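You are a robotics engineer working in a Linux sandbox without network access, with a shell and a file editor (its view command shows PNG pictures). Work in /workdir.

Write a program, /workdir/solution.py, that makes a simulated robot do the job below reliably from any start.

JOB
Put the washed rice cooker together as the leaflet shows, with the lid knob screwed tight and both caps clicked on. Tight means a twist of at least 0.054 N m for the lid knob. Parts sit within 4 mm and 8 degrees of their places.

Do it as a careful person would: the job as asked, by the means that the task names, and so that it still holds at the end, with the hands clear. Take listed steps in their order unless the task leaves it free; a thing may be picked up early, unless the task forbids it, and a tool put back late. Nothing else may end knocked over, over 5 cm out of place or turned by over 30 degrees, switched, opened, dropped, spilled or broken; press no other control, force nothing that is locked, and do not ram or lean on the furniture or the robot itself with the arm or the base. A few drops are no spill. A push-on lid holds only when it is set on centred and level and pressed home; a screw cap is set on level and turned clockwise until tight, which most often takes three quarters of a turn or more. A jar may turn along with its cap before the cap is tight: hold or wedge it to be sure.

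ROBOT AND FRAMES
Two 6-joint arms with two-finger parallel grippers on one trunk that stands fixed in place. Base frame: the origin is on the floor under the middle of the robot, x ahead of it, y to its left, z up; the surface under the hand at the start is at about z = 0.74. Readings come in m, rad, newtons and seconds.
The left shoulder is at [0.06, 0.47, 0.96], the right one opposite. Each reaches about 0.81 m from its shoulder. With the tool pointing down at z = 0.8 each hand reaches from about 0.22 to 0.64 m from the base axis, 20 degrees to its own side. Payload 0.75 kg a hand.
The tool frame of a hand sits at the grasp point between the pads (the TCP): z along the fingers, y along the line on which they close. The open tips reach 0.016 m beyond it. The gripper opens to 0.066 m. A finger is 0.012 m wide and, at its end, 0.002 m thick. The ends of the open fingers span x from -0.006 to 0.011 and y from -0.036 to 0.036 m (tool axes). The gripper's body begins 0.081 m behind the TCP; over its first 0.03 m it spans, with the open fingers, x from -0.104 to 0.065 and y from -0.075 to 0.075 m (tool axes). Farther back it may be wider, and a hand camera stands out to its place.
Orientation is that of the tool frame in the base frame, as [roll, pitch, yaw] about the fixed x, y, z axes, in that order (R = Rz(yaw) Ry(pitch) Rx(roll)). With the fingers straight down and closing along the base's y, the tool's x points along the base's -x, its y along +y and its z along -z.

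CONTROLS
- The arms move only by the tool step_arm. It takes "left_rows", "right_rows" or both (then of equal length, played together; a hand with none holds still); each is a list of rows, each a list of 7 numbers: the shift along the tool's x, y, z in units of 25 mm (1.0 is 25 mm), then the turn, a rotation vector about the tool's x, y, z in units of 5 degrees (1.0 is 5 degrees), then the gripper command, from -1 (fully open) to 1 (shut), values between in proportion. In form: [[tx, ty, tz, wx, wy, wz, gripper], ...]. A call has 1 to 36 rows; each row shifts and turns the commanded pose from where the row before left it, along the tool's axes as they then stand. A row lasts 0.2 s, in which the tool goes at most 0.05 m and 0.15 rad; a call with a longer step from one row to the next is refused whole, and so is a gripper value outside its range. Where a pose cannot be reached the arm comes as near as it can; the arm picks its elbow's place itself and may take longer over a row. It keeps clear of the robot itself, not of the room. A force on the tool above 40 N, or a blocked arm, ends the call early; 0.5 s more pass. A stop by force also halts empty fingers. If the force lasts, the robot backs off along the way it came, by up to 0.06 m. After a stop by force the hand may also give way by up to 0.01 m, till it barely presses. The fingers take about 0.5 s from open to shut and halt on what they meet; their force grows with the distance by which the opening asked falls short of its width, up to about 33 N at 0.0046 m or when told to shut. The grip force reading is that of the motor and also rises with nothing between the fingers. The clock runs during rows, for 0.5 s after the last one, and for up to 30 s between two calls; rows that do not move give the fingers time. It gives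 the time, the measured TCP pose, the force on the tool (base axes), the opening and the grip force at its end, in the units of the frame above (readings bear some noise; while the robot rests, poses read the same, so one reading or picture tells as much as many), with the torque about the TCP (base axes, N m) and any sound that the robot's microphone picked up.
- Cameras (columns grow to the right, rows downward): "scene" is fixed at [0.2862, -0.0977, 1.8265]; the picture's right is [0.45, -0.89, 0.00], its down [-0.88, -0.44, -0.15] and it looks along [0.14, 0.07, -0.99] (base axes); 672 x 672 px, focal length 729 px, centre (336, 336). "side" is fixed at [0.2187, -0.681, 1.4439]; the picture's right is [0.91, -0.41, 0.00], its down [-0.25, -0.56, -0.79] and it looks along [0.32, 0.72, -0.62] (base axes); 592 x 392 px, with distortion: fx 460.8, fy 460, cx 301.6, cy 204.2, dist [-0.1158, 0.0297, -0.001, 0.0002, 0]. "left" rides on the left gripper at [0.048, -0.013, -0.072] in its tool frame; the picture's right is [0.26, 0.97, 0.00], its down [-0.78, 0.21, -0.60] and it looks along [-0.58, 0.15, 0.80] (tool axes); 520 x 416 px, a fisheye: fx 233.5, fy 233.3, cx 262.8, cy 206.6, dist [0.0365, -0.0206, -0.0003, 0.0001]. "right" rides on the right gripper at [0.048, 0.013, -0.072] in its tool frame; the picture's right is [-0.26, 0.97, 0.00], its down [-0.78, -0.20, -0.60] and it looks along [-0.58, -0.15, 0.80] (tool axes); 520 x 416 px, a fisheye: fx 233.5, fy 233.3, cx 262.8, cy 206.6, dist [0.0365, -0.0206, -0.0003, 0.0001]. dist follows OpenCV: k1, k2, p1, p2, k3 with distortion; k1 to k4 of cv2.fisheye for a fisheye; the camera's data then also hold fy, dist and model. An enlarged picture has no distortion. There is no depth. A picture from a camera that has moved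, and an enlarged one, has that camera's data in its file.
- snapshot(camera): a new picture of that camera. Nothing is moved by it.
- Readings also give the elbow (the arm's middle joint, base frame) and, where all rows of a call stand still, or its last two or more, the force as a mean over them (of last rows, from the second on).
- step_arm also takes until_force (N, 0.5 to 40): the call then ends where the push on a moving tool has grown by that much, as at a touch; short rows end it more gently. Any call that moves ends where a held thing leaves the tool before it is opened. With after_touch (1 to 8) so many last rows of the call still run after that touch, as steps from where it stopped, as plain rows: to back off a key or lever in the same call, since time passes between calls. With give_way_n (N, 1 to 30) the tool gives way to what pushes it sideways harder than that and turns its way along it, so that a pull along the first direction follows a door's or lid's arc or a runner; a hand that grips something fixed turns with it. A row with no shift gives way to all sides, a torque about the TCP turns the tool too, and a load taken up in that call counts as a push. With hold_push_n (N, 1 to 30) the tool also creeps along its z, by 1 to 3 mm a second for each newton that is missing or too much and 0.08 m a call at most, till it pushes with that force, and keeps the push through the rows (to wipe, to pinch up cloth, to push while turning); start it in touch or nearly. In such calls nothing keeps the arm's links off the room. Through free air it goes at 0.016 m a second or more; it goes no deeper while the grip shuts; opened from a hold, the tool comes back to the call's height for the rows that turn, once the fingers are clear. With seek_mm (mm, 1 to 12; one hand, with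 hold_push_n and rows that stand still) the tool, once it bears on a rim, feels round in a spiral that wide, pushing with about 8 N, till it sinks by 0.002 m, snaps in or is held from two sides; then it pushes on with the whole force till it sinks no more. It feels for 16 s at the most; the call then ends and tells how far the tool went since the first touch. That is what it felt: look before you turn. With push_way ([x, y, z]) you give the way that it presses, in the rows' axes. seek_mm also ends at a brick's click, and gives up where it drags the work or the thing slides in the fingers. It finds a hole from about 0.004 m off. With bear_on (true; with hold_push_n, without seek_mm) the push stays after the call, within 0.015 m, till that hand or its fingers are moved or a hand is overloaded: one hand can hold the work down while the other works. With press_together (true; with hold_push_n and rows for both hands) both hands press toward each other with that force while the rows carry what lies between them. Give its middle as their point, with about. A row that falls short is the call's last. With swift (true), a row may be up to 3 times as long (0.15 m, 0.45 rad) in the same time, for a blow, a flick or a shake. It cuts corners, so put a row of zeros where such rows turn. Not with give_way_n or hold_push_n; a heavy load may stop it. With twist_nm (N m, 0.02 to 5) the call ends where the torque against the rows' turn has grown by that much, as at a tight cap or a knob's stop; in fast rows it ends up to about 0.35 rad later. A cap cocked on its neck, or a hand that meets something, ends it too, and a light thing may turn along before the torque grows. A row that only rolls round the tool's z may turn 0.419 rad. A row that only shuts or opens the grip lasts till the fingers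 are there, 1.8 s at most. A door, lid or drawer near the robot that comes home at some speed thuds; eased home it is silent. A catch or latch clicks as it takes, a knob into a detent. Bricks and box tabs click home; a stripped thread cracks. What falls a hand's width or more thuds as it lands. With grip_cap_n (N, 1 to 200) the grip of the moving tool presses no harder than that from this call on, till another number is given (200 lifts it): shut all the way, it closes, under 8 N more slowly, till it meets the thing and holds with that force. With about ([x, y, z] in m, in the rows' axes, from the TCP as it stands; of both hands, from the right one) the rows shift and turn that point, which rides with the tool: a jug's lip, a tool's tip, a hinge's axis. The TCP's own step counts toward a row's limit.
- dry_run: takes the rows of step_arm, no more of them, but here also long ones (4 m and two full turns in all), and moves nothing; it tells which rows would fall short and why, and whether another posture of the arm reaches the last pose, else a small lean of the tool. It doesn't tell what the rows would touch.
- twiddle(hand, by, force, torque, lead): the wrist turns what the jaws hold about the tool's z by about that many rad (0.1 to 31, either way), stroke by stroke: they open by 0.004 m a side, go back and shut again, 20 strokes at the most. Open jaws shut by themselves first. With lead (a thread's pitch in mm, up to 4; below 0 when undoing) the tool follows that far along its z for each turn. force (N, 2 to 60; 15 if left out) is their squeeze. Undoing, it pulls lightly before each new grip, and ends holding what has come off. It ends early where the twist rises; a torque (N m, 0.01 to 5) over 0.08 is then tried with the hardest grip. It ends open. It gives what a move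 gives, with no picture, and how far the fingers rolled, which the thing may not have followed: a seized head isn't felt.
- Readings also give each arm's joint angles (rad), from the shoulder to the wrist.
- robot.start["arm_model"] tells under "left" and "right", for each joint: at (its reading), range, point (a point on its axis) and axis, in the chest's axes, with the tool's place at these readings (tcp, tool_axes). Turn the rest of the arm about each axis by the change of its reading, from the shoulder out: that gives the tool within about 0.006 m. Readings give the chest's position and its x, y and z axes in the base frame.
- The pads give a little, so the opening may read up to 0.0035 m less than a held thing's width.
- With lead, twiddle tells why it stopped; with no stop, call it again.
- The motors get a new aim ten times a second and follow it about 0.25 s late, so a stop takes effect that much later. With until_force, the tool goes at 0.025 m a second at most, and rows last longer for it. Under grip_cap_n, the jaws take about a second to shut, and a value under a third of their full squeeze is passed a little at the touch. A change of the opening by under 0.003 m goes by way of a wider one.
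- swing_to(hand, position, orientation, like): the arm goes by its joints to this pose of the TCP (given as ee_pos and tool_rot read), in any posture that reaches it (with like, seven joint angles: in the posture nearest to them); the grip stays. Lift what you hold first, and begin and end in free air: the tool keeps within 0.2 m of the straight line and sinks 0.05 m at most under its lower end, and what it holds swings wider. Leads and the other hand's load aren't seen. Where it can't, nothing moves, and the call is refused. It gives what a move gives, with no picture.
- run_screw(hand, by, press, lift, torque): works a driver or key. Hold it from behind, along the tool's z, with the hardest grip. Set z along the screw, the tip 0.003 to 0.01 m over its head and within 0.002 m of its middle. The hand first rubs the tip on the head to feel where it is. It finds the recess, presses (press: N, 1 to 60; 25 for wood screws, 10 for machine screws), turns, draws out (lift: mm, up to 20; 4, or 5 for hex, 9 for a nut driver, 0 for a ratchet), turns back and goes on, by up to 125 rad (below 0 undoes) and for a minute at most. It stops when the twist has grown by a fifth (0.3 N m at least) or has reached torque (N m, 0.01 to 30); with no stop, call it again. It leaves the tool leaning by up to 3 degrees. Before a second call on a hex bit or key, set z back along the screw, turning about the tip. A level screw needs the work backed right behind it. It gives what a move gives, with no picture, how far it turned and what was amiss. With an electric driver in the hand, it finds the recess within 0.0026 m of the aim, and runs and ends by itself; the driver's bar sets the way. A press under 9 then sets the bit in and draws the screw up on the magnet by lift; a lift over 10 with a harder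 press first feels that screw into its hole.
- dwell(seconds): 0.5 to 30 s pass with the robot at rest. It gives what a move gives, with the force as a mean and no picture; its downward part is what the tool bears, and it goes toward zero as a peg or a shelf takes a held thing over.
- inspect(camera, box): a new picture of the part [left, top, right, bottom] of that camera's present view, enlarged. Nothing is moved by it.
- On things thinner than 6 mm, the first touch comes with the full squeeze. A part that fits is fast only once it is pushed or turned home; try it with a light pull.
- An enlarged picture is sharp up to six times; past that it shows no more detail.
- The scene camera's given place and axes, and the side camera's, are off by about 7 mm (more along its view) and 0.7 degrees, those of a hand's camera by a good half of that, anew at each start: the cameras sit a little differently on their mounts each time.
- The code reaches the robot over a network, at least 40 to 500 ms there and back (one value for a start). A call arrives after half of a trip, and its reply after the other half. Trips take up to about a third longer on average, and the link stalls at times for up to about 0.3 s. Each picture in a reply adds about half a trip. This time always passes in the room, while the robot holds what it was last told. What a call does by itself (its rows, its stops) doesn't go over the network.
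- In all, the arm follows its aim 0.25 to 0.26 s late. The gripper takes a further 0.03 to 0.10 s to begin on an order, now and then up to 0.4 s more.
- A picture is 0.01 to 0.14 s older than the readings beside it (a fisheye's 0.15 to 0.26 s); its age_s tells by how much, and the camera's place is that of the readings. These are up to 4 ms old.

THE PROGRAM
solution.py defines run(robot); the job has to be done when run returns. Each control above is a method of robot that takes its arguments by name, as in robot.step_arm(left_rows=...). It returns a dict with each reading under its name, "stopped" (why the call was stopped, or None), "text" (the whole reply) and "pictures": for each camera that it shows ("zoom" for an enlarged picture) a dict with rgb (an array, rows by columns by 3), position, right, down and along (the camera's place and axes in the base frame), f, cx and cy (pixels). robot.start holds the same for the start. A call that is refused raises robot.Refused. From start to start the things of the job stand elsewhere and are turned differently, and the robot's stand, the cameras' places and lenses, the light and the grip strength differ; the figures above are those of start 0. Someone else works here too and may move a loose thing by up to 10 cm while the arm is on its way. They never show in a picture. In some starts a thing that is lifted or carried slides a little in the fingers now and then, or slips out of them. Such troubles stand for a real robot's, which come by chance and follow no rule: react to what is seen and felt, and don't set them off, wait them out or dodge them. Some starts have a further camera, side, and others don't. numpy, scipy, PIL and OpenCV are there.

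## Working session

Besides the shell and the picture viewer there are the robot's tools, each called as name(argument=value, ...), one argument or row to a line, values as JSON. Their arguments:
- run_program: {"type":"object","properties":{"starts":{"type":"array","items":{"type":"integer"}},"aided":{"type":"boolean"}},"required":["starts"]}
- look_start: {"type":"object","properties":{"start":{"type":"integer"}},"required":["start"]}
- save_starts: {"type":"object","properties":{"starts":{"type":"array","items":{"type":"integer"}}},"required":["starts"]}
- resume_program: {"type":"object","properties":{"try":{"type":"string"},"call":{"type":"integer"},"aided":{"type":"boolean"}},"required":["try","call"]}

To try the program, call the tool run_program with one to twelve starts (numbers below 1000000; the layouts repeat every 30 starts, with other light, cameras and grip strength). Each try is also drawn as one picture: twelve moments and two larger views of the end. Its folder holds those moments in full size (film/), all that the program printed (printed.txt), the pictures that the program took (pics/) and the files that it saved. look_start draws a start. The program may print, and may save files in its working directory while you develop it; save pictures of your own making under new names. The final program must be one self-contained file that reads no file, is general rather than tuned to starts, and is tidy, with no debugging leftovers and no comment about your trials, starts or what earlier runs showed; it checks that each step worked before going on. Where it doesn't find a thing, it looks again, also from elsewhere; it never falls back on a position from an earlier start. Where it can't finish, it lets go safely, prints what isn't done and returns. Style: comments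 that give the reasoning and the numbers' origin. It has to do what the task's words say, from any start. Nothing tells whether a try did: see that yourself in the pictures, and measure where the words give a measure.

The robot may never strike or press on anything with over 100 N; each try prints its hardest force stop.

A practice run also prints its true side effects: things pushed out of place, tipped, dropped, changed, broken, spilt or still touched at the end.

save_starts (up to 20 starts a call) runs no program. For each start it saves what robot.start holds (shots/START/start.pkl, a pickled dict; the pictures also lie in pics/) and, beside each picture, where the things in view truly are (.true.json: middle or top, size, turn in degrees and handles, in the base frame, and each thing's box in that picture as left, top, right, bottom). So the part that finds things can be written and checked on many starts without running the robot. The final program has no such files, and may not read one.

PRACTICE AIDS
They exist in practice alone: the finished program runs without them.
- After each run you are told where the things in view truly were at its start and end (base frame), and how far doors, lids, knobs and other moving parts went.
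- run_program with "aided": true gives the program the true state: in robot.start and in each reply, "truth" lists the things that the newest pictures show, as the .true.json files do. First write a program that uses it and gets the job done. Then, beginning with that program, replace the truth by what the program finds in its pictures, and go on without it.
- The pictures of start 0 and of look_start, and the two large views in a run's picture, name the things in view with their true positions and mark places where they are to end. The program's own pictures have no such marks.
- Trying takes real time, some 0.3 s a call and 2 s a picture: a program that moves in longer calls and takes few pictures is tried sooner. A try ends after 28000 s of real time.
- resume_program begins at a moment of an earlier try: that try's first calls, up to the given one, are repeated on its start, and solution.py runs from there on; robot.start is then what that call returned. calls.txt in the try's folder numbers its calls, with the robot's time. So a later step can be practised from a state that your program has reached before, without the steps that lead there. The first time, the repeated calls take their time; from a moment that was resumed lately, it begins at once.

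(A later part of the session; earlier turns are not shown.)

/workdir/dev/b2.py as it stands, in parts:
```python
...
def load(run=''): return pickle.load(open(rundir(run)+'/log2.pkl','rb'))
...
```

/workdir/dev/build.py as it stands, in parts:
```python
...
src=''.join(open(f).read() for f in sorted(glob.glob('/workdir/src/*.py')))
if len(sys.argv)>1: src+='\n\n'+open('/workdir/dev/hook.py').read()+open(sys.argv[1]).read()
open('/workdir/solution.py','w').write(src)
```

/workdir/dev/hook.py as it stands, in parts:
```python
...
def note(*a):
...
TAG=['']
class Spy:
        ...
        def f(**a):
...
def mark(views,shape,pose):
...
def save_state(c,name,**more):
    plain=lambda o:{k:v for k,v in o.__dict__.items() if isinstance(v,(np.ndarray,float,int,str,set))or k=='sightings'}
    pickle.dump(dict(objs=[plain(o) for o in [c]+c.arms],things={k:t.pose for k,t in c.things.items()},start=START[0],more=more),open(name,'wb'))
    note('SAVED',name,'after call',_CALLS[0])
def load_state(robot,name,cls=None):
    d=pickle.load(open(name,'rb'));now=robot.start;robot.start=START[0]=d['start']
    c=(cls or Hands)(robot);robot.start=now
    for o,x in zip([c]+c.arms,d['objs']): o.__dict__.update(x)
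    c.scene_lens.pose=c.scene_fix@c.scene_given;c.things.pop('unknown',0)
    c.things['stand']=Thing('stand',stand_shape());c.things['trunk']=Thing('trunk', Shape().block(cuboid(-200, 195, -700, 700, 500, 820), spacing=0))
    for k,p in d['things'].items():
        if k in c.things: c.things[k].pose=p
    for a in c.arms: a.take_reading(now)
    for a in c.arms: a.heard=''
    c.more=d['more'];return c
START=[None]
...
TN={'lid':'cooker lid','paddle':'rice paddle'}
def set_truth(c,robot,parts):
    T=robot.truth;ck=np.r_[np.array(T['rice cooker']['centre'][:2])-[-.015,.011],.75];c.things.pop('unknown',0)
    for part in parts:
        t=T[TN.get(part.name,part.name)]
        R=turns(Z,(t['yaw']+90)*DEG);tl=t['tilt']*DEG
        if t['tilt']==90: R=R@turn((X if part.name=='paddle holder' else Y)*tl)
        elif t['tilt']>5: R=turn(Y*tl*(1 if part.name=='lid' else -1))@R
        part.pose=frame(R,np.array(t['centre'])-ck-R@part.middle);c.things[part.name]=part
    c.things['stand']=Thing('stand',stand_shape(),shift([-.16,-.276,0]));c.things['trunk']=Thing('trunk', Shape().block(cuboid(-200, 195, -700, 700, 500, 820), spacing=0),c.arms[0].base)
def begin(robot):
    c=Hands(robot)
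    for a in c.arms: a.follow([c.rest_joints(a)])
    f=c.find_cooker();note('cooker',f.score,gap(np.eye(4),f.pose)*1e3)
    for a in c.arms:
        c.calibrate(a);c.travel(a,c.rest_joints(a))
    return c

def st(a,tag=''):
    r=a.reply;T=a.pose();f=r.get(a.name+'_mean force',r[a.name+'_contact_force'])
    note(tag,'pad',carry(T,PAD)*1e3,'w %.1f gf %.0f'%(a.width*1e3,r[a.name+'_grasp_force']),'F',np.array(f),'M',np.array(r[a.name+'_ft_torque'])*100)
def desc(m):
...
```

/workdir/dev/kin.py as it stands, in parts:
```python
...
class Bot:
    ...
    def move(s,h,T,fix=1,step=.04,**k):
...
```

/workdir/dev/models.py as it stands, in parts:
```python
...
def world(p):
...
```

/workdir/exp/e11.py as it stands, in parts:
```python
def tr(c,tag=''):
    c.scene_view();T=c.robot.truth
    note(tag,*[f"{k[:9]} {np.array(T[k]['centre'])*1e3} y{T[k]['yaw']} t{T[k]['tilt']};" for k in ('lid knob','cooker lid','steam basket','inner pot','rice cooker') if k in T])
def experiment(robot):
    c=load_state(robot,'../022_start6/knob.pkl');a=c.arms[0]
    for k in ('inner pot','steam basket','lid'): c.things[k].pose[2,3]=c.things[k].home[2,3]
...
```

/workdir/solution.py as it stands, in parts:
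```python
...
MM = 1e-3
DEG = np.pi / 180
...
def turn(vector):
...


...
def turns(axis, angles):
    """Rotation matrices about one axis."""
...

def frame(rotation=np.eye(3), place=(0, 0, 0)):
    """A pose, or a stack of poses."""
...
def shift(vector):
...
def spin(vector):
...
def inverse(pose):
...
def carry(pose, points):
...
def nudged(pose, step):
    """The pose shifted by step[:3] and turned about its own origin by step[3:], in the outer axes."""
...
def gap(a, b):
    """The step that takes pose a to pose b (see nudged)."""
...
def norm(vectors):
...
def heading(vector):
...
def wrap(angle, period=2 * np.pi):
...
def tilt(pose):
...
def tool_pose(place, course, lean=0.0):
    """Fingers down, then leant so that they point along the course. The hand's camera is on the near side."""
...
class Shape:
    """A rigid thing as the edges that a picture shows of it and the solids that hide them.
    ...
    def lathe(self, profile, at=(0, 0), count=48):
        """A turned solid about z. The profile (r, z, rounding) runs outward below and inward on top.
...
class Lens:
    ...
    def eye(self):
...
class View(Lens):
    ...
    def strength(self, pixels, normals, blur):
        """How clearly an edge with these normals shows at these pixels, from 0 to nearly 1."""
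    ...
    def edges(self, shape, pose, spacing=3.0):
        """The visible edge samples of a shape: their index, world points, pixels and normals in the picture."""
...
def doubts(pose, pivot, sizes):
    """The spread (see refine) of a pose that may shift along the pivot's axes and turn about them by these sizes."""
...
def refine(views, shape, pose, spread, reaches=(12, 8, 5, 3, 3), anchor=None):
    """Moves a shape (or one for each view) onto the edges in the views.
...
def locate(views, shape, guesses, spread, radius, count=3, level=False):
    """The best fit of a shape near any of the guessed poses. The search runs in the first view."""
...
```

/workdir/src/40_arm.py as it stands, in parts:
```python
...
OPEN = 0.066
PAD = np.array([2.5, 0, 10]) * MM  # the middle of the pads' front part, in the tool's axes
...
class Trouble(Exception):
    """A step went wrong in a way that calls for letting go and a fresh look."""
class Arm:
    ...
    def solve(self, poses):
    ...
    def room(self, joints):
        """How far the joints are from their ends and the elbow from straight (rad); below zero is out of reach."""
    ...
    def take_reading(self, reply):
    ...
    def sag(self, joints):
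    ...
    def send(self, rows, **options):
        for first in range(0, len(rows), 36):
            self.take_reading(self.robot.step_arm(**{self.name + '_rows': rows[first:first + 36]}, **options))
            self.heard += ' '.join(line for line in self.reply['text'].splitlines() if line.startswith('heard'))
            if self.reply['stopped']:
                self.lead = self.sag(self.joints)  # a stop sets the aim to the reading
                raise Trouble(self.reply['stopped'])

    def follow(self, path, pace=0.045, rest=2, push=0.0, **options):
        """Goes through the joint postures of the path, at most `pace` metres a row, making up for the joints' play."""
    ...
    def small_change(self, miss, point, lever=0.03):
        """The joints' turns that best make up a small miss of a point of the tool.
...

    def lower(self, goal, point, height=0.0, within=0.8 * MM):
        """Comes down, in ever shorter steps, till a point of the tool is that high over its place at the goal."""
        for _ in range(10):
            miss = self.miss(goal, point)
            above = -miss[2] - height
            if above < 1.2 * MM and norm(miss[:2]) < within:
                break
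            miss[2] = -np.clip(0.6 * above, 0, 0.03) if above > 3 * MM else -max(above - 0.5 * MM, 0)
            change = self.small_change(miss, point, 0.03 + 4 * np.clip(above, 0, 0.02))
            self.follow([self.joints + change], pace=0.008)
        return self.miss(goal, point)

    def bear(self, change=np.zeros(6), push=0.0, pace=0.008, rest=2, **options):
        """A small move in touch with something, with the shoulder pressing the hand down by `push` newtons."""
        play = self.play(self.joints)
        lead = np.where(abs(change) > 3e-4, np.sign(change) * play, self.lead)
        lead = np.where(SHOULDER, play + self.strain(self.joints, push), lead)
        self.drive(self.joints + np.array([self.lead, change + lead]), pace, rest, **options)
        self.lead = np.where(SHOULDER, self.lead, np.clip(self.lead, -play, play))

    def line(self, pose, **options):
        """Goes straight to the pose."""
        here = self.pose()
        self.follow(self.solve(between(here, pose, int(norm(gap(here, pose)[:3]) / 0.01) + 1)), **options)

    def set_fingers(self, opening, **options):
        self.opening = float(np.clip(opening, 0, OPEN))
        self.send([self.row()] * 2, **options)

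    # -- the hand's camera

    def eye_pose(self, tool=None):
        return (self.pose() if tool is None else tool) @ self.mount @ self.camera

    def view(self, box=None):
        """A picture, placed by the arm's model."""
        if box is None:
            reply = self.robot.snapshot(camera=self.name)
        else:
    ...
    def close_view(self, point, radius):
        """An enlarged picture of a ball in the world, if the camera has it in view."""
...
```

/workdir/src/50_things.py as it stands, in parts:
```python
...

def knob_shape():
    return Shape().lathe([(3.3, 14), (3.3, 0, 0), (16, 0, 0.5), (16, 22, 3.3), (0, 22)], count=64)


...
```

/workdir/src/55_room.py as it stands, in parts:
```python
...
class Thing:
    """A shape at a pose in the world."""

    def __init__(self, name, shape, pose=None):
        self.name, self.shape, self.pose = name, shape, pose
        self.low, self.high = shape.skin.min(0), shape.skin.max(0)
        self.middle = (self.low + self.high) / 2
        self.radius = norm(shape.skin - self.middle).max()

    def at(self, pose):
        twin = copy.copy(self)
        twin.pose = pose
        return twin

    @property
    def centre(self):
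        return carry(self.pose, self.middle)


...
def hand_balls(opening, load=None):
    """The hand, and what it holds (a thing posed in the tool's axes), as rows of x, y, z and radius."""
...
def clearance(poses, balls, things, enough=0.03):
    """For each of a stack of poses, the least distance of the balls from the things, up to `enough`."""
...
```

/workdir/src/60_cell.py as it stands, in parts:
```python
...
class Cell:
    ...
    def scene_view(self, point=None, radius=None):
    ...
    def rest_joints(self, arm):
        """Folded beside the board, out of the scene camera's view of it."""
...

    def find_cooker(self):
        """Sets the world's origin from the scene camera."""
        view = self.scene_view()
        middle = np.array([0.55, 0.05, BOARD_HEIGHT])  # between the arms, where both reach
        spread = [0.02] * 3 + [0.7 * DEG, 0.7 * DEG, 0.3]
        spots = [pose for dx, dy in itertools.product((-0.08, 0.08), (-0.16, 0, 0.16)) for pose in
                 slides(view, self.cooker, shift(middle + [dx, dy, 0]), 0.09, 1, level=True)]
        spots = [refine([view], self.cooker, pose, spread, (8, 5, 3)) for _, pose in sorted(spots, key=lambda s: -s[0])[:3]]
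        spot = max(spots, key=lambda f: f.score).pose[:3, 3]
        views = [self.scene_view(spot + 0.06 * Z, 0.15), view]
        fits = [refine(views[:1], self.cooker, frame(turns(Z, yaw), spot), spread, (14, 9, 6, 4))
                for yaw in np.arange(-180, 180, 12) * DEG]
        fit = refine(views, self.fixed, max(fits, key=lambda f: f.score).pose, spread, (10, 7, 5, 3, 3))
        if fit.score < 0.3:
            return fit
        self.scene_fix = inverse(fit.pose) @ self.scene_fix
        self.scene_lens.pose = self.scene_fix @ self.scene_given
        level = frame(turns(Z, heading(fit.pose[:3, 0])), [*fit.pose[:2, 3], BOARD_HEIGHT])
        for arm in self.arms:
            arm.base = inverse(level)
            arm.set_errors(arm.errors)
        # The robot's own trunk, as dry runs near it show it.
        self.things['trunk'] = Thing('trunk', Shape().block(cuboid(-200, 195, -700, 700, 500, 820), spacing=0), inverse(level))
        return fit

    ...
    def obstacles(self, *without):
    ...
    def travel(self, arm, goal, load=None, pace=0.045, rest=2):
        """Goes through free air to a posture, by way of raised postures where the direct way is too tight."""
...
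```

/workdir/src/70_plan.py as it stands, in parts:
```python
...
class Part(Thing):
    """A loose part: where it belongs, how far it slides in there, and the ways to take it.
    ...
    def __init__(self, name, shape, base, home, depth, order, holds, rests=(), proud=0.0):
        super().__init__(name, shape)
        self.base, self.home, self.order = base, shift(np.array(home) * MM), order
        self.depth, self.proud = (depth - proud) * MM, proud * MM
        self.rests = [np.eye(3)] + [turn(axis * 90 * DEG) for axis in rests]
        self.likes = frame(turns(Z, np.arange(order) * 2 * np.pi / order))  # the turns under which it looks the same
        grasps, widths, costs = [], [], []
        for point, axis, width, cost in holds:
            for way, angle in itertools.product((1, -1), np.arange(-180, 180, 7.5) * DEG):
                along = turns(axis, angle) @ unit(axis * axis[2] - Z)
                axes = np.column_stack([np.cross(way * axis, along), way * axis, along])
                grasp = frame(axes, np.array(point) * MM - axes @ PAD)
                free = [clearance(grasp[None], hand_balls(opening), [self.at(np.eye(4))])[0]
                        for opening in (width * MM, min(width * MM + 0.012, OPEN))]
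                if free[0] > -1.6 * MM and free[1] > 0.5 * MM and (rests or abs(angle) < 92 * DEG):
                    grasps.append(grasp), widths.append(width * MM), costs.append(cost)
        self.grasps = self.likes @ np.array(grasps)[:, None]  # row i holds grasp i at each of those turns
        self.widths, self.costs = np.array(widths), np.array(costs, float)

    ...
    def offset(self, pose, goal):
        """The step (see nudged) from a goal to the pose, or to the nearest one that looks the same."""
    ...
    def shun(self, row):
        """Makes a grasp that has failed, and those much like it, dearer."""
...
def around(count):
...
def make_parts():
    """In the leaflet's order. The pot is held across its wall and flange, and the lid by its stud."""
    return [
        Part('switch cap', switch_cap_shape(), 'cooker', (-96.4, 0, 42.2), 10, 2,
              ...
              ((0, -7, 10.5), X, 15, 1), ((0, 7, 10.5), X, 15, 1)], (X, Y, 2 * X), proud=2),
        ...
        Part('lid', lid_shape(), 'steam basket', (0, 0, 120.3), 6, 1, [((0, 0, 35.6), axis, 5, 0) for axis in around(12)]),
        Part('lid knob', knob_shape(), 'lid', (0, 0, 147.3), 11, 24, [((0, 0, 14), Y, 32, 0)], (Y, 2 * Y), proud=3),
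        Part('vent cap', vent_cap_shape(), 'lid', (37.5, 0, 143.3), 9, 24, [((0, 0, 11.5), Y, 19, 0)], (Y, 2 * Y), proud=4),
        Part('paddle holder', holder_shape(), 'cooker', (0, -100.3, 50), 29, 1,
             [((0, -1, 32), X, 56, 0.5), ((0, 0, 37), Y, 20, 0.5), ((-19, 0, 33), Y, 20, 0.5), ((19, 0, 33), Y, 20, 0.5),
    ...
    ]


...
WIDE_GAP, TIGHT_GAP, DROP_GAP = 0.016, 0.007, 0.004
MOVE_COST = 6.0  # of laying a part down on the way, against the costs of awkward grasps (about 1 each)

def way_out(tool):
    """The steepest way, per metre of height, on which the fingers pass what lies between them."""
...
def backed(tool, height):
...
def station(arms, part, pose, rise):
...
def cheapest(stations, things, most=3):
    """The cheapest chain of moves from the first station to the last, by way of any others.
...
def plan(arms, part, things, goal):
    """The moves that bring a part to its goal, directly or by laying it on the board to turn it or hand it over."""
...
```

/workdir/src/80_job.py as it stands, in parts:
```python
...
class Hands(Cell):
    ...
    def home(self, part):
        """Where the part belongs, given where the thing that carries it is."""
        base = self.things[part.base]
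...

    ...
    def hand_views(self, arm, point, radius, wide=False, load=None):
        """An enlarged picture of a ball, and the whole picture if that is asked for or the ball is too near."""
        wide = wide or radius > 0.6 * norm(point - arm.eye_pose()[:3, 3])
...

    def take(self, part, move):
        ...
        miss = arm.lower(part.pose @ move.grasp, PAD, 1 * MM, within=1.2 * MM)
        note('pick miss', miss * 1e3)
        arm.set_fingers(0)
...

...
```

```bash
cd /workdir && git init -q 2>/dev/null; rm -f src/80_job.py; cat > src/80_hands.py <<'E'


# ---------------------------------------------------------------- handling parts

KNOB_HOLD = 17.5 * MM  # high on the knob, so that the fingers pass over the vent and its cap


def sizes(shifts, angles):
    return np.r_[np.array(shifts) * MM, np.array(angles) * DEG]


class Hands(Survey):
    """Takes parts, sets them down, presses and turns them."""

    def hand_views(self, arm, point, radius, wide=False, load=None):
        """An enlarged picture of a ball, and the whole picture if that is asked for or the ball is too near."""
        close = arm.close_view(point, radius)
        wide = wide or not close or radius > 0.6 * norm(point - arm.eye_pose()[:3, 3])
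        views = [view for view in (close, wide and arm.view()) if view]
        for view in views:
            view.screens += self.screens(point, load and load.name) + ([(load.shape, view.tool @ load.pose)] if load else [])
        return views

    def sight_part(self, arm, part, loose):
        """Finds a part anew with the camera of the hand that is over it. A loose one may lean or stand at another height."""
        views = self.hand_views(arm, part.centre, part.radius + 0.014)
        spread = sizes([3, 3, 2 if loose else 0.6], [5 if loose else 0.4] * 2 + [0.1 if part.order > 2 else 6])
        spread = doubts(part.pose, frame(part.pose[:3, :3], part.centre) if part.order > 2 and tilt(part.pose) < 1 else
                        shift(part.centre), spread)
        fit = locate(views, part.shape, [part.pose], spread, 0.008, level=True)
        note('look', part.name, round(fit.score, 2), fit.count, gap(part.pose, fit.pose) * 1e3); mark(views, part.shape, fit.pose)
        if fit.score < SEEN:
            raise Trouble(f'the {part.name} is not where it should be')
        part.pose = fit.pose

    def widest(self, part, tool, width, least):
        """The widest opening around a part that leaves the fingers room."""
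        openings = np.minimum(width + np.linspace(WIDE_GAP, least, 5), OPEN)
        free = np.array([clearance(tool[None], hand_balls(o), self.obstacles(part.name), 2.5 * MM)[0] for o in openings])
        return openings[(free > free[-1] - 0.3 * MM).argmax()]

    def come_over(self, arm, tool, load=None):
        for other in self.arms:
            if other is not arm:
                self.park(other)
        self.travel(arm, arm.solve(tool), load, pace=0.03 if load else 0.045)

    def take(self, part, move):
        """Lifts a part and gives it as it sits in the hand; None if a close look calls for another grasp."""
        arm, planned = move.arm, part.pose
        TAG[0] = 'pick'
        arm.opening = self.widest(part, move.pick, move.width, TIGHT_GAP)
        self.come_over(arm, backed(move.pick, 0.04))
        self.sight_part(arm, part, loose=not part.lies_flat)
        tool = part.pose @ move.grasp
        free = clearance(tool[None], hand_balls(move.width + TIGHT_GAP), self.obstacles(part.name))[0]
        if norm(gap(planned, part.pose)[3:]) > 12 * DEG or arm.room(arm.solve(tool)) < -0.03 or free < -1.5 * MM:
            return None
        miss = arm.lower(tool, PAD, 0.5 * MM, within=1.2 * MM, way=way_out(tool))
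        note('pick miss', miss * 1e3)
        arm.grip(move.width)
        st(arm, 'shut')
        # Shutting centres the part between the pads and turns it square to them.
        off = gap(shift(PAD), inverse(tool) @ arm.pose() @ shift(PAD)) * [1, 0, 1, 0, 1, 0]
        held = part.at(inverse(move.grasp @ nudged(shift(PAD), off) @ shift(-PAD)))
        self.in_hand = arm, held, part.pose
        sunk = part.name == 'paddle' or norm(part.centre[:2] - self.home(part)[:2, 3]) < 0.02
        arm.line(raised(arm.pose(), max(0.03, sunk * part.depth + 0.015)), pace=0.012)
        st(arm, 'lifted')
        arm.check_hold(move.width)
        return held

    def sight_held(self, views, held):
        """Finds how the part sits in the fingers: it may have slid between the pads, or turned about their line."""
        view = views[-1] if held.radius > 0.05 else views[0]
        pads = view.tool @ shift(PAD)

        def fit_from(dx, dz, angle):
            pose = pads @ frame(turns(Y, angle * DEG), [dx * MM, 0, dz * MM]) @ shift(-PAD) @ held.pose
            spread = doubts(pose, pads, sizes([1.5, 0.4, 1.5], [2, 5, 2]))
            fit = refine([view], held.shape, pose, spread, (20, 14, 9, 6, 4, 3))
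            return fit.score - 0.03 * bool(dx or dz or angle), fit

        fits = [fit_from(*start) for start in itertools.product((0, -4, 4), (0, -4, 4), (0, -10, 10))]
        if max(worth for worth, _ in fits) < 0.35:
            fits += [fit_from(*start) for start in itertools.product((-9, -4, 0, 4, 9), (-9, 0, 5, 10), (-32, -20, 0, 20, 32))]
        fit = max(fits, key=lambda f: f[0])[1]
        note('held', round(fits[0][1].score, 2), round(fit.score, 2), fit.count, gap(held.pose, inverse(view.tool) @ fit.pose) * 1e3); mark([view], held.shape, fit.pose)
        if fit.score < SEEN:
            raise Trouble(f'the {held.name} sits askew in the fingers')
        held.pose = inverse(view.tool) @ fit.pose
        for view in views:
            view.screens[-1] = (held.shape, view.tool @ held.pose)

    def sight_base(self, views, part):
        """How far the thing that will carry the part is seen from where it should be, as this arm has it."""
        base = self.things[part.base]
        wobble = 3 if part.name == 'paddle' else 0.5  # the holder hangs loosely on its tongue
        spread = sizes([2, 2, 1], [wobble, wobble, 0.01 if base.order > 2 else 1.5])
        fit = refine(views, base.shape, base.pose, doubts(base.pose, shift(base.centre), spread), (14, 9, 6, 4, 3))
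        note('base', base.name, round(fit.score, 2), fit.count, gap(base.pose, fit.pose) * 1e3); mark(views, base.shape, fit.pose)
        if fit.score < SEEN and base.order <= 2:  # the round ones are mostly hidden by what goes into them
            raise Trouble(f'the {base.name} is not where it should be')
        return fit.pose @ inverse(base.pose) if fit.score > SEEN else np.eye(4)

    def put(self, part, move, held):
        """Brings the held part over its goal, looks at both, and lets it down."""
        arm, goal = move.arm, move.goal
        fitting = norm((goal - self.home(part))[:3, 3]) < 0.01
        depth = part.depth * fitting
        TAG[0] = 'put'
        arm.heard = ''
        self.come_over(arm, raised(goal @ inverse(held.pose), depth + 0.028), held)
        for _ in range(3):
            arm.check_hold(move.width)
            arm.lower(goal @ inverse(held.pose), held.pose[:3, 3], depth + 0.014, within=3 * MM)
            views = self.hand_views(arm, carry(arm.pose() @ held.pose, held.middle * [1, 1, 0.3]), part.radius + 0.025, fitting, held)
            self.sight_held(views, held)
            aim = upright(self.sight_base(views, part) @ goal, depth) if fitting else goal
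            tool = aim @ inverse(held.pose)
            if arm.room(arm.solve(raised(tool, depth))) < -0.1:
                raise Trouble(f'the {part.name} has turned too far in the fingers')
            if self.seat(arm, tool, held.pose[:3, 3], depth):
                break
            arm.line(raised(tool, depth + 0.028), pace=0.012)
        else:
            raise Trouble(f'the {part.name} would not go in')
        part.pose, part.lies_flat = goal @ inverse(aim) @ upright(arm.pose() @ held.pose, 0) if fitting else goal, not fitting
        part.pose[2, 3] = goal[2, 3]
        self.let_go(arm, part, move.width)
        TAG[0] = 'after'
        self.sight_part(arm, part, loose=fitting)

    def seat(self, arm, goal, foot, depth):
        """Lets a part down. Where it meets a rim, it feels around under a light push till it drops in."""
        miss = arm.lower(goal, foot, depth + 1.5 * MM, within=0.6 * MM)
        note('hover', miss * 1e3)
        aside, halts, last = np.zeros(2), 0, np.inf
        while halts < 24:
            miss = arm.miss(goal, foot)
            note('  feel', miss[:3] * 1e3, halts, 'Fz', arm.reply[arm.name + '_contact_force'][2])
            height = -miss[2]
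            inside = height < depth - 2.5 * MM
            if height < 1.2 * MM or (height < 2.5 * MM and halts > 1):
                return True
            if height > last - 0.5 * MM:
                halts += 1  # turns of the golden angle cover a disc evenly
                aside = 0.5 * MM * np.sqrt(max(halts - 2, 0)) * turns(Z, 2.4 * halts)[:2, 0]
            elif inside and halts:
                aside, halts = -miss[:2], 0
            last = min(last, height)
            miss[:3] = np.r_[miss[:2] + aside, -min(height, 5 * MM) * inside]
            arm.bear(arm.small_change(miss, foot), push=1.5 if inside else 3)
        return False

    def let_go(self, arm, part, width):
        arm.bear(push=-1.5)
        arm.set_fingers(self.widest(part, arm.pose(), width, DROP_GAP))
        self.in_hand = None
        st(arm, 'open')
        arm.line(backed(arm.pose(), 0.04), pace=0.012)

    def press(self, cap, pushes):
        """Presses on a cap with the shut fingertips, harder and harder till it snaps. Tells whether it did."""
        # The tips reach 7.7 mm below the pads' middle. A press nearer to the cooker's axis is less apt to tip it.
        spot = (-3 * np.sign(cap.home[0, 3]) * (cap.order == 2), 0, cap.high[2] / MM + 7.7)
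        presser = Part(cap.name, cap.shape, cap.base, (0, 0, 0), 0, 1, [(spot, axis, 0, 0) for axis in around(12)])
        place = self.home(cap)
        place[2, 3] += 1.4 * MM  # so high a cap stands until it snaps
        moves = cheapest([station(self.arms, presser, place, 0.02)] * 2, self.obstacles(cap.name), most=1)
        if not moves:
            return False
        arm, tool = moves[0].arm, moves[0].pick
        note('press', desc(moves[0]))
        TAG[0] = 'press'
        arm.opening, arm.heard = 0.004, ''
        self.come_over(arm, raised(tool, 0.03))
        arm.lower(tool, PAD, 1.5 * MM, within=1.2 * MM)
        for push in pushes:
            arm.bear(arm.small_change(arm.miss(tool, PAD) * [1, 1, 0, 1, 1, 1], PAD), push=push)
            note('push', push, arm.miss(tool, PAD) * 1e3); st(arm)
            if 'snap' in arm.heard or arm.miss(tool, PAD)[2] > 6 * MM:  # so low, the cooker tips or the tips slid off
                break
        arm.line(raised(arm.pose(), 0.04), pace=0.006)
        return 'snap' in arm.heard

    def sweep(self, point):
        """The arm and the poses of the widest stroke about a point, anticlockwise and 3 degrees apart.

        The knob is too far off for a hand that points straight down, so the hand leans and swings round it.
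        """
        best = -np.inf, None, None
        for arm, lean in itertools.product(self.arms, np.arange(20, 66, 5) * DEG):
            courses = heading(point - carry(arm.origin, arm.shoulder)) + np.arange(-60, 61, 3) * DEG
            tools = tool_pose(point, courses, lean) @ shift(-PAD)
            able = np.minimum(*[arm.room(arm.solve(raised(tools, height))) for height in (0, 0.02)]) > 0.1
            able &= clearance(tools, hand_balls(0.044), self.obstacles('lid knob', 'lid', 'vent cap')) > 0.008
            first, last = np.flatnonzero(np.r_[True, ~able[:21]])[-1], 20 + np.flatnonzero(np.r_[~able[20:], True])[0]
            if (last - first) * 3 * DEG - 0.6 * lean > best[0] and last - first > 3:
                best = (last - first) * 3 * DEG - 0.6 * lean, arm, tools[first:last]
        if best[1] is None:
            raise Trouble('the knob is out of reach')
        return best[1:]

    def turn_knob(self, axis, angle, push):
        """Turns the knob about an upright axis, stroke by stroke, pressing it down. Gives how far the hand turned it."""
        point = axis + Z * KNOB_HOLD
        arm, tools = self.sweep(point)
        span = (len(tools) - 1) * 3 * DEG
        strokes = int(np.ceil(abs(angle) / span))
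        middle = shift(-point) @ nudged(tools[0], np.r_[0, 0, 0, Z * 0]) 
        middle = spin(Z * span / 2) @ middle
        path = frame(turns(Z, np.linspace(-0.5, 0.5, len(tools)) * angle / strokes), point) @ middle
        note('strokes', arm.name, strokes, angle / strokes / DEG, 'lean', 180 - tilt(path[0]) / DEG)
        arm.opening, turned = 0.044, 0.0
        self.come_over(arm, raised(path[0], 0.03))
        for stroke in range(strokes):
            if stroke:
                arm.follow(arm.solve(raised(path[::-1], 3 * MM)))
            miss = arm.lower(path[0], PAD, 1 * MM, within=1.5 * MM)
            arm.grip(0.032)
            arm.bear(push=push)
            st(arm, 'push')
            before = arm.pose()
            arm.follow(arm.solve(raised(path[1:], -miss[2])), pace=0.024 if abs(angle) > 0.5 else 0.006, push=push)
            st(arm, 'turn')
            turned += gap(before, arm.pose())[5]
            arm.follow([arm.joints])
            arm.set_fingers(0.044)
        arm.line(raised(arm.pose(), 0.03), pace=0.012)
        return turned
E
cat > src/90_job.py <<'E'


# ---------------------------------------------------------------- the job

THREAD = 1080 * DEG  # the knob starts 3 mm above its seat and sinks 1 mm a turn


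class Job(Hands):
    """Fits the parts in the leaflet's order and checks each."""

    def __init__(self, robot):
        super().__init__(robot)
        self.fast = set()  # the caps that have snapped, and the knob once it is tight
        self.wound = 0.0  # how far the knob has been screwed on

    def bring_home(self, part):
        """Makes the next move that the part needs."""
        goal = raised(self.home(part), part.proud)
        if part.name == 'lid':
            goal = goal @ spin(Z * 3 * DEG)  # the knob will drag it round by about as much
        moves = plan(self.arms, part, self.obstacles(part.name), goal)
        if part.name == 'vent cap' and (not moves or moves[-1].cost > VENT_LIMIT) and abs(self.lid_turn()) < 0.5:
            return self.screw(self.handy_turn(part))
        if not moves:
            raise Trouble(f'no way to take the {part.name} to its place')
        note('=====', part.name, *[desc(m) for m in moves])
        try:
            held = self.take(part, moves[0])
            if held:
                self.put(part, moves[0], held)
                if 'snap' in moves[0].arm.heard:
                    self.fast.add(part.name)
        except Trouble:
            part.shun(moves[0].row)
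            raise

    def lid_turn(self):
        return wrap(heading(self.things['lid'].pose[:3, 0]) - heading(self.things['cooker'].pose[:3, 0]))

    def handy_turn(self, cap):
        """Behind the knob the vent may be out of reach. This is the turn of the lid that brings it best to hand."""
        lid, costs = self.things['lid'], {}
        for angle in np.array([-60, 60, -90, 90, -120, 120]) * DEG:
            turned = lid.at(lid.pose @ spin(Z * (angle - self.lid_turn())))
            goal = raised(turned.pose @ inverse(lid.home) @ cap.home, cap.proud)
            moves = plan(self.arms, cap, self.obstacles(cap.name, 'lid') + [turned], goal)
            costs[angle] = sum(move.cost + MOVE_COST for move in moves) + abs(angle) if moves else np.inf
        note('handy', costs)
        return min(costs, key=costs.get)

    def screw(self, wanted=0.0):
        """Screws the knob tight, and leaves the lid centred and at the wanted turn.

        The lid is held by nothing but its friction under the hand's push, so it turns along as soon as the twist
        passes that friction's. This shows that the knob is tight and keeps the thread from harm.
        """
        lid, knob, cooker = (self.things[name] for name in ('lid', 'lid knob', 'cooker'))
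        TAG[0] = 'screw'
        self.sight_lid()
        aside, proven = np.zeros(3), False
        for _ in range(16):
            before, off_centre = self.lid_turn(), (lid.pose - cooker.pose)[:3, 3] * [1, 1, 0]
            off = wrap(before - wanted)
            if proven and abs(off) < (10 if wanted else 3) * DEG and (wanted or norm(off_centre) < 2 * MM):
                return
            if knob.name not in self.fast:
                angle, push = -np.clip(max(THREAD - self.wound + 5 * DEG, (self.wound - THREAD) / 2), 15 * DEG, 330 * DEG), 6
            elif off > 4 * DEG:
                angle, push = -off, 10
            else:  # back, with no push, to a little beyond its place, so that the last turn is a tightening one
                angle, push = 8 * DEG - off, 0
            axis = np.r_[cooker.pose[:2, 3], knob.home[2, 3]] + aside
            turned = self.turn_knob(axis, angle, push)
            self.sight_lid()
            followed = wrap(self.lid_turn() - before - turned / 2) + turned / 2
            self.wound -= turned - followed
            note('TURNED', np.array([turned, followed, self.wound, self.lid_turn()]) / DEG, 'centre', (lid.pose - cooker.pose)[:2, 3] * 1e3); tr(self)
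            proven = angle < 0 and push > 6 and followed / turned > 0.6
            if followed / turned > 0.6 or -followed > 4 * DEG - 0.02 * turned:
                self.fast.add(knob.name)
            else:
                self.fast.discard(knob.name)
            aside = np.clip(aside - 0.5 * (lid.pose - cooker.pose)[:3, 3] * [1, 1, 0], -3 * MM, 3 * MM)
        raise Trouble('the knob would not come tight with the lid in place')

    def fit(self, part):
        """Goes on with a part until it is in its place and fast. Tells whether it is."""
        for _ in range(10):
            try:
                if part.pose is None:
                    self.find(part)
                if not self.seated(part):
                    self.fast.discard(part.name)
                    self.bring_home(part)
                    continue
                self.settle(part)
                if part.name == 'lid knob' and part.name not in self.fast:
                    self.screw()
                if part.name.endswith('cap') and part.name not in self.fast and self.press(part, (4, 7, 10, 13, 16)):
                    self.fast.add(part.name)
                if part.name == 'vent cap' and abs(self.lid_turn()) > 4 * DEG:
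                    self.screw()
                return True
            except Trouble as trouble:
                print(f'{part.name}: {trouble}; looking again'); note('TROUBLE', trouble)
                self.recover()
                part.pose = None
        return False

    def recover(self):
        """Sets down what a hand still holds where it came from, and frees both hands."""
        if self.in_hand:
            arm, held, origin = self.in_hand
            self.in_hand = None
            try:
                arm.check_hold(arm.width)
                tool = origin @ inverse(held.pose)
                arm.line(raised(arm.pose(), 0.02), pace=0.012)
                self.come_over(arm, raised(tool, held.depth + 0.02), held)
                arm.lower(tool, PAD, 1.5 * MM)
            except Trouble:
                pass
        for arm in self.arms:
            for _ in range(3):
                try:
                    if not self.parked(arm):
                        arm.set_fingers(arm.width + 0.008)
                        arm.line(backed(arm.pose(), 0.04), pace=0.012)
                        self.park(arm)
                    break
                except Trouble:
                    pass
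E
cat > src/75_survey.py <<'E'


# ---------------------------------------------------------------- finding the parts

SEEN = 0.22  # a fit's score is 0.35 to 0.65 on the right thing, and below this on none


def raised(pose, height):
    return shift(Z * height) @ pose


def upright(pose, height):
    """The pose without its tilt, with the point at that height on its axis kept in place."""
    return frame(turns(Z, heading(pose[:3, 0])), carry(pose, Z * height) - Z * height)


class Survey(Cell):
    """Knows where the parts are."""

    def __init__(self, robot):
        super().__init__(robot)
        self.parts = make_parts()
        self.things.update({part.name: part for part in self.parts})
        self.in_hand = None  # the arm, the part as it sits in it, and where it was taken from

    def home(self, part):
        """Where the part belongs, given where the thing that carries it is."""
        base = self.things[part.base]
        return upright(base.pose @ inverse(base.home) @ part.home, part.depth)

    def seated(self, part):
        off = part.offset(part.pose, self.home(part))
        note('off', part.name, off * 1e3)
        free_to_turn = part.name == 'lid' and self.things['lid knob'].pose is not None and self.seated(self.things['lid knob'])
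        return (norm(off[:2]) < 6 * MM and -4 * MM < off[2] < part.proud + 3.5 * MM and norm(off[3:5]) < 10 * DEG and
                (abs(off[5]) < 7.5 * DEG or free_to_turn))

    def settle(self, part):
        """A seated part's height is known better than a picture tells it; a round one counts as turned like its base."""
        home = self.home(part)
        if part.name != 'paddle holder':
            part.pose = upright(part.pose, 0)
        if part.order > 2:
            part.pose[:3, :3] = home[:3, :3]
        part.pose[2, 3] = home[2, 3]

    def screens(self, point, *without):
        return [(t.shape, t.pose) for t in self.obstacles('table', 'board', 'trunk', *without)
                if norm(t.centre - point) < t.radius + 0.15]

    def clear_view(self, point, radius):
        for arm in self.arms:
            self.park(arm)
        view = self.scene_view(point, radius)
        view.screens = self.screens(point)
        return view

    def sight_lid(self):
        """Finds the lid on the cooker from above: its middle by the knob, and its turn by the vent or the vent's cap."""
        lid, knob, cap = (self.things[name] for name in ('lid', 'lid knob', 'vent cap'))
        capped = cap.pose is not None and self.seated(cap)
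        view = self.clear_view(knob.centre, 0.08)
        view.screens = []
        fit = locate([view], knob.shape, [knob.pose], sizes([4, 4, 0.01], [0.01] * 3), 0.008, level=True)
        if fit.score < SEEN:
            raise Trouble('the knob is not on the lid')
        knob.pose[:2, 3] = lid.pose[:2, 3] = fit.pose[:2, 3]
        vent = inverse(lid.home) @ cap.home
        found = find_turn(view, lid.pose, vent, cap.shape if capped else vent_shape())
        note('lid', round(fit.score, 2), round(found.score, 2)); mark([view], knob.shape, fit.pose); mark([view], cap.shape if capped else vent_shape(), found.pose @ vent)
        if found.score < SEEN:
            raise Trouble('the vent is not to be seen')
        lid.pose = found.pose
        if capped:
            cap.pose = lid.pose @ vent


def find_turn(view, pose, place, shape):
    """The turn about its own axis at which a round thing shows a small shape that sits at a place on it."""
    poses = pose @ frame(turns(Z, np.arange(0, 360, 3) * DEG))
    worth = [view.strength(*view.edges(shape, p @ place)[2:], 1.5).sum() for p in poses]
    pose = poses[np.argmax(worth)]
    fit = refine([view], shape, pose @ place, doubts(pose @ place, pose, sizes([0.5, 0.5, 0.1], [0.1, 0.1, 5])), (8, 5, 3, 3))
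    fit.pose = pose @ spin(Z * heading(carry(inverse(pose), fit.pose[:3, 3])))
    return fit
E
python3 - <<'E'
p='src/50_things.py';s=open(p).read()
s=s.replace('''def knob_shape():''','''def vent_shape():
    """The lid's vent alone, from the height at which its cap sits."""
    return Shape().lathe([(10, -9), (10, 0, 0.5), (5.6, 0), (5.6, 9, 0.3), (3, 9, 0), (3, 4)], count=32)


def knob_shape():''')
open(p,'w').write(s)
p='src/55_room.py';s=open(p).read()
s=s.replace('''    """A shape at a pose in the world."""

''','''    """A shape at a pose in the world."""

    home, order = np.eye(4), 1

''')
open(p,'w').write(s)
p='src/70_plan.py';s=open(p).read()
s=s.replace('''        self.rests = [np.eye(3)]''','''        self.lies_flat = False  # on the board or the table, which fixes its height and tilt
        self.rests = [np.eye(3)]''')
s=s.replace("MOVE_COST = 6.0 ","VENT_LIMIT = 9\nMOVE_COST = 6.0 ")
open(p,'w').write(s)
p='src/60_cell.py';s=open(p).read()
s=s.replace('''    def find_cooker(self):''','''    def parked(self, arm):
        return abs(arm.joints - self.rest_joints(arm)).max() < 0.2

    def park(self, arm):
        if not self.parked(arm):
            self.travel(arm, self.rest_joints(arm))

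    def find_cooker(self):''')
open(p,'w').write(s)
p='src/40_arm.py';s=open(p).read()
a=s.index('    def lower(');b=s.index('    def bear(')
s=s[:a]+'''    def lower(self, goal, point, height=0.0, within=0.8 * MM, way=Z):
        """Comes down along a way, in ever shorter steps, till a point of the tool is that high over its place at the goal."""
        for _ in range(10):
            miss = self.miss(goal, point)
            above, aside = -miss[2] - height, miss[:3] - way * miss[2]
            if above < 1.2 * MM and norm(aside) < within and norm(miss[3:]) < 4 * DEG:
                break
            miss[:3] = aside - way * (min(0.6 * above, 0.03) if above > 3 * MM else max(above - 0.5 * MM, 0))
            change = self.small_change(miss, point, 0.03 + 4 * np.clip(above, 0, 0.02))
            self.follow([self.joints + change], pace=0.008)
        return self.miss(goal, point)

'''+s[b:]
s=s.replace('''    # -- the hand's camera
''','''    def check_hold(self, width):
        """The pads give by up to 3.5 mm; empty fingers shut to almost nothing, and press just as hard."""
        if not (max(width - 4.5 * MM, 0.8 * MM) < self.width < width + 2.5 * MM and self.reply[self.name + '_grasp_force'] > 10):
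            raise Trouble('the fingers do not hold it')

    def grip(self, width):
        self.set_fingers(0)
        if self.reply[self.name + '_grasp_force'] < 20:  # the gripper is sometimes slow to begin
            self.set_fingers(0)
        self.check_hold(width)

    # -- the hand's camera
''')
s=s.replace('''            if self.reply['stopped']:
                self.lead = self.sag(self.joints)  # a stop sets the aim to the reading
''','''            if self.reply['stopped']:
                self.lead = self.sag(self.joints)  # a stop sets the aim to the reading
''')
open(p,'w').write(s)
p='dev/hook.py';s=open(p).read()
s=s.replace("c=(cls or Hands)(robot)","c=(cls or Job)(robot)").replace("c=Hands(robot)","c=Job(robot)")
s=s.replace("part.pose=frame(R,np.array(t['centre'])-ck-R@part.middle);c.things[part.name]=part","part.pose=frame(R,np.array(t['centre'])-ck-R@part.middle);c.things[part.name]=part;part.lies_flat=t['tilt'] in(0,90) and t['centre'][2]<.80")
s=s.replace("things={k:t.pose for k,t in c.things.items()},","things={k:t.pose for k,t in c.things.items()},flat={p.name:p.lies_flat for p in c.parts},")
s=s.replace("    for a in c.arms: a.take_reading(now)\n","    for a in c.arms: a.take_reading(now)\n    for p in c.parts: p.lies_flat=d.get('flat',{}).get(p.name,True)\n")
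s+='''
def tr(c,tag=''):
    T=c.robot.truth
    if T: note('   truth',tag,*[f"{k[:9]} {np.array(T[k]['centre'])*1e3} y{T[k]['yaw']} t{T[k]['tilt']};" for k in ([TN.get(tag,tag)] if tag else ['lid knob','cooker lid','steam basket','inner pot'])+['rice cooker'] if k in T])
'''
open(p,'w').write(s)
E
cat > exp/e13.py <<'E'
def _find(c,part):
    for a in c.arms: c.park(a)
    c.scene_view();set_truth(c,c.robot,[part]);tr(c,part.name)
Survey.find=_find
def experiment(robot):
    c=begin(robot);c.scene_view();set_truth(c,robot,c.parts);save_state(c,'s0.pkl')
    for i,p in enumerate(c.parts):
        ok=c.fit(p);note('FIT',p.name,ok,c.fast);tr(c,p.name);save_state(c,f's{i+1}.pkl')
        if not ok: break
    for a in c.arms: c.park(a)
E
python3 dev/build.py exp/e13.py; python3 -m pyflakes solution.py 2>/dev/null | head; python3 -c "exec(open('solution.py').read())"
```

```text
(no output)
```

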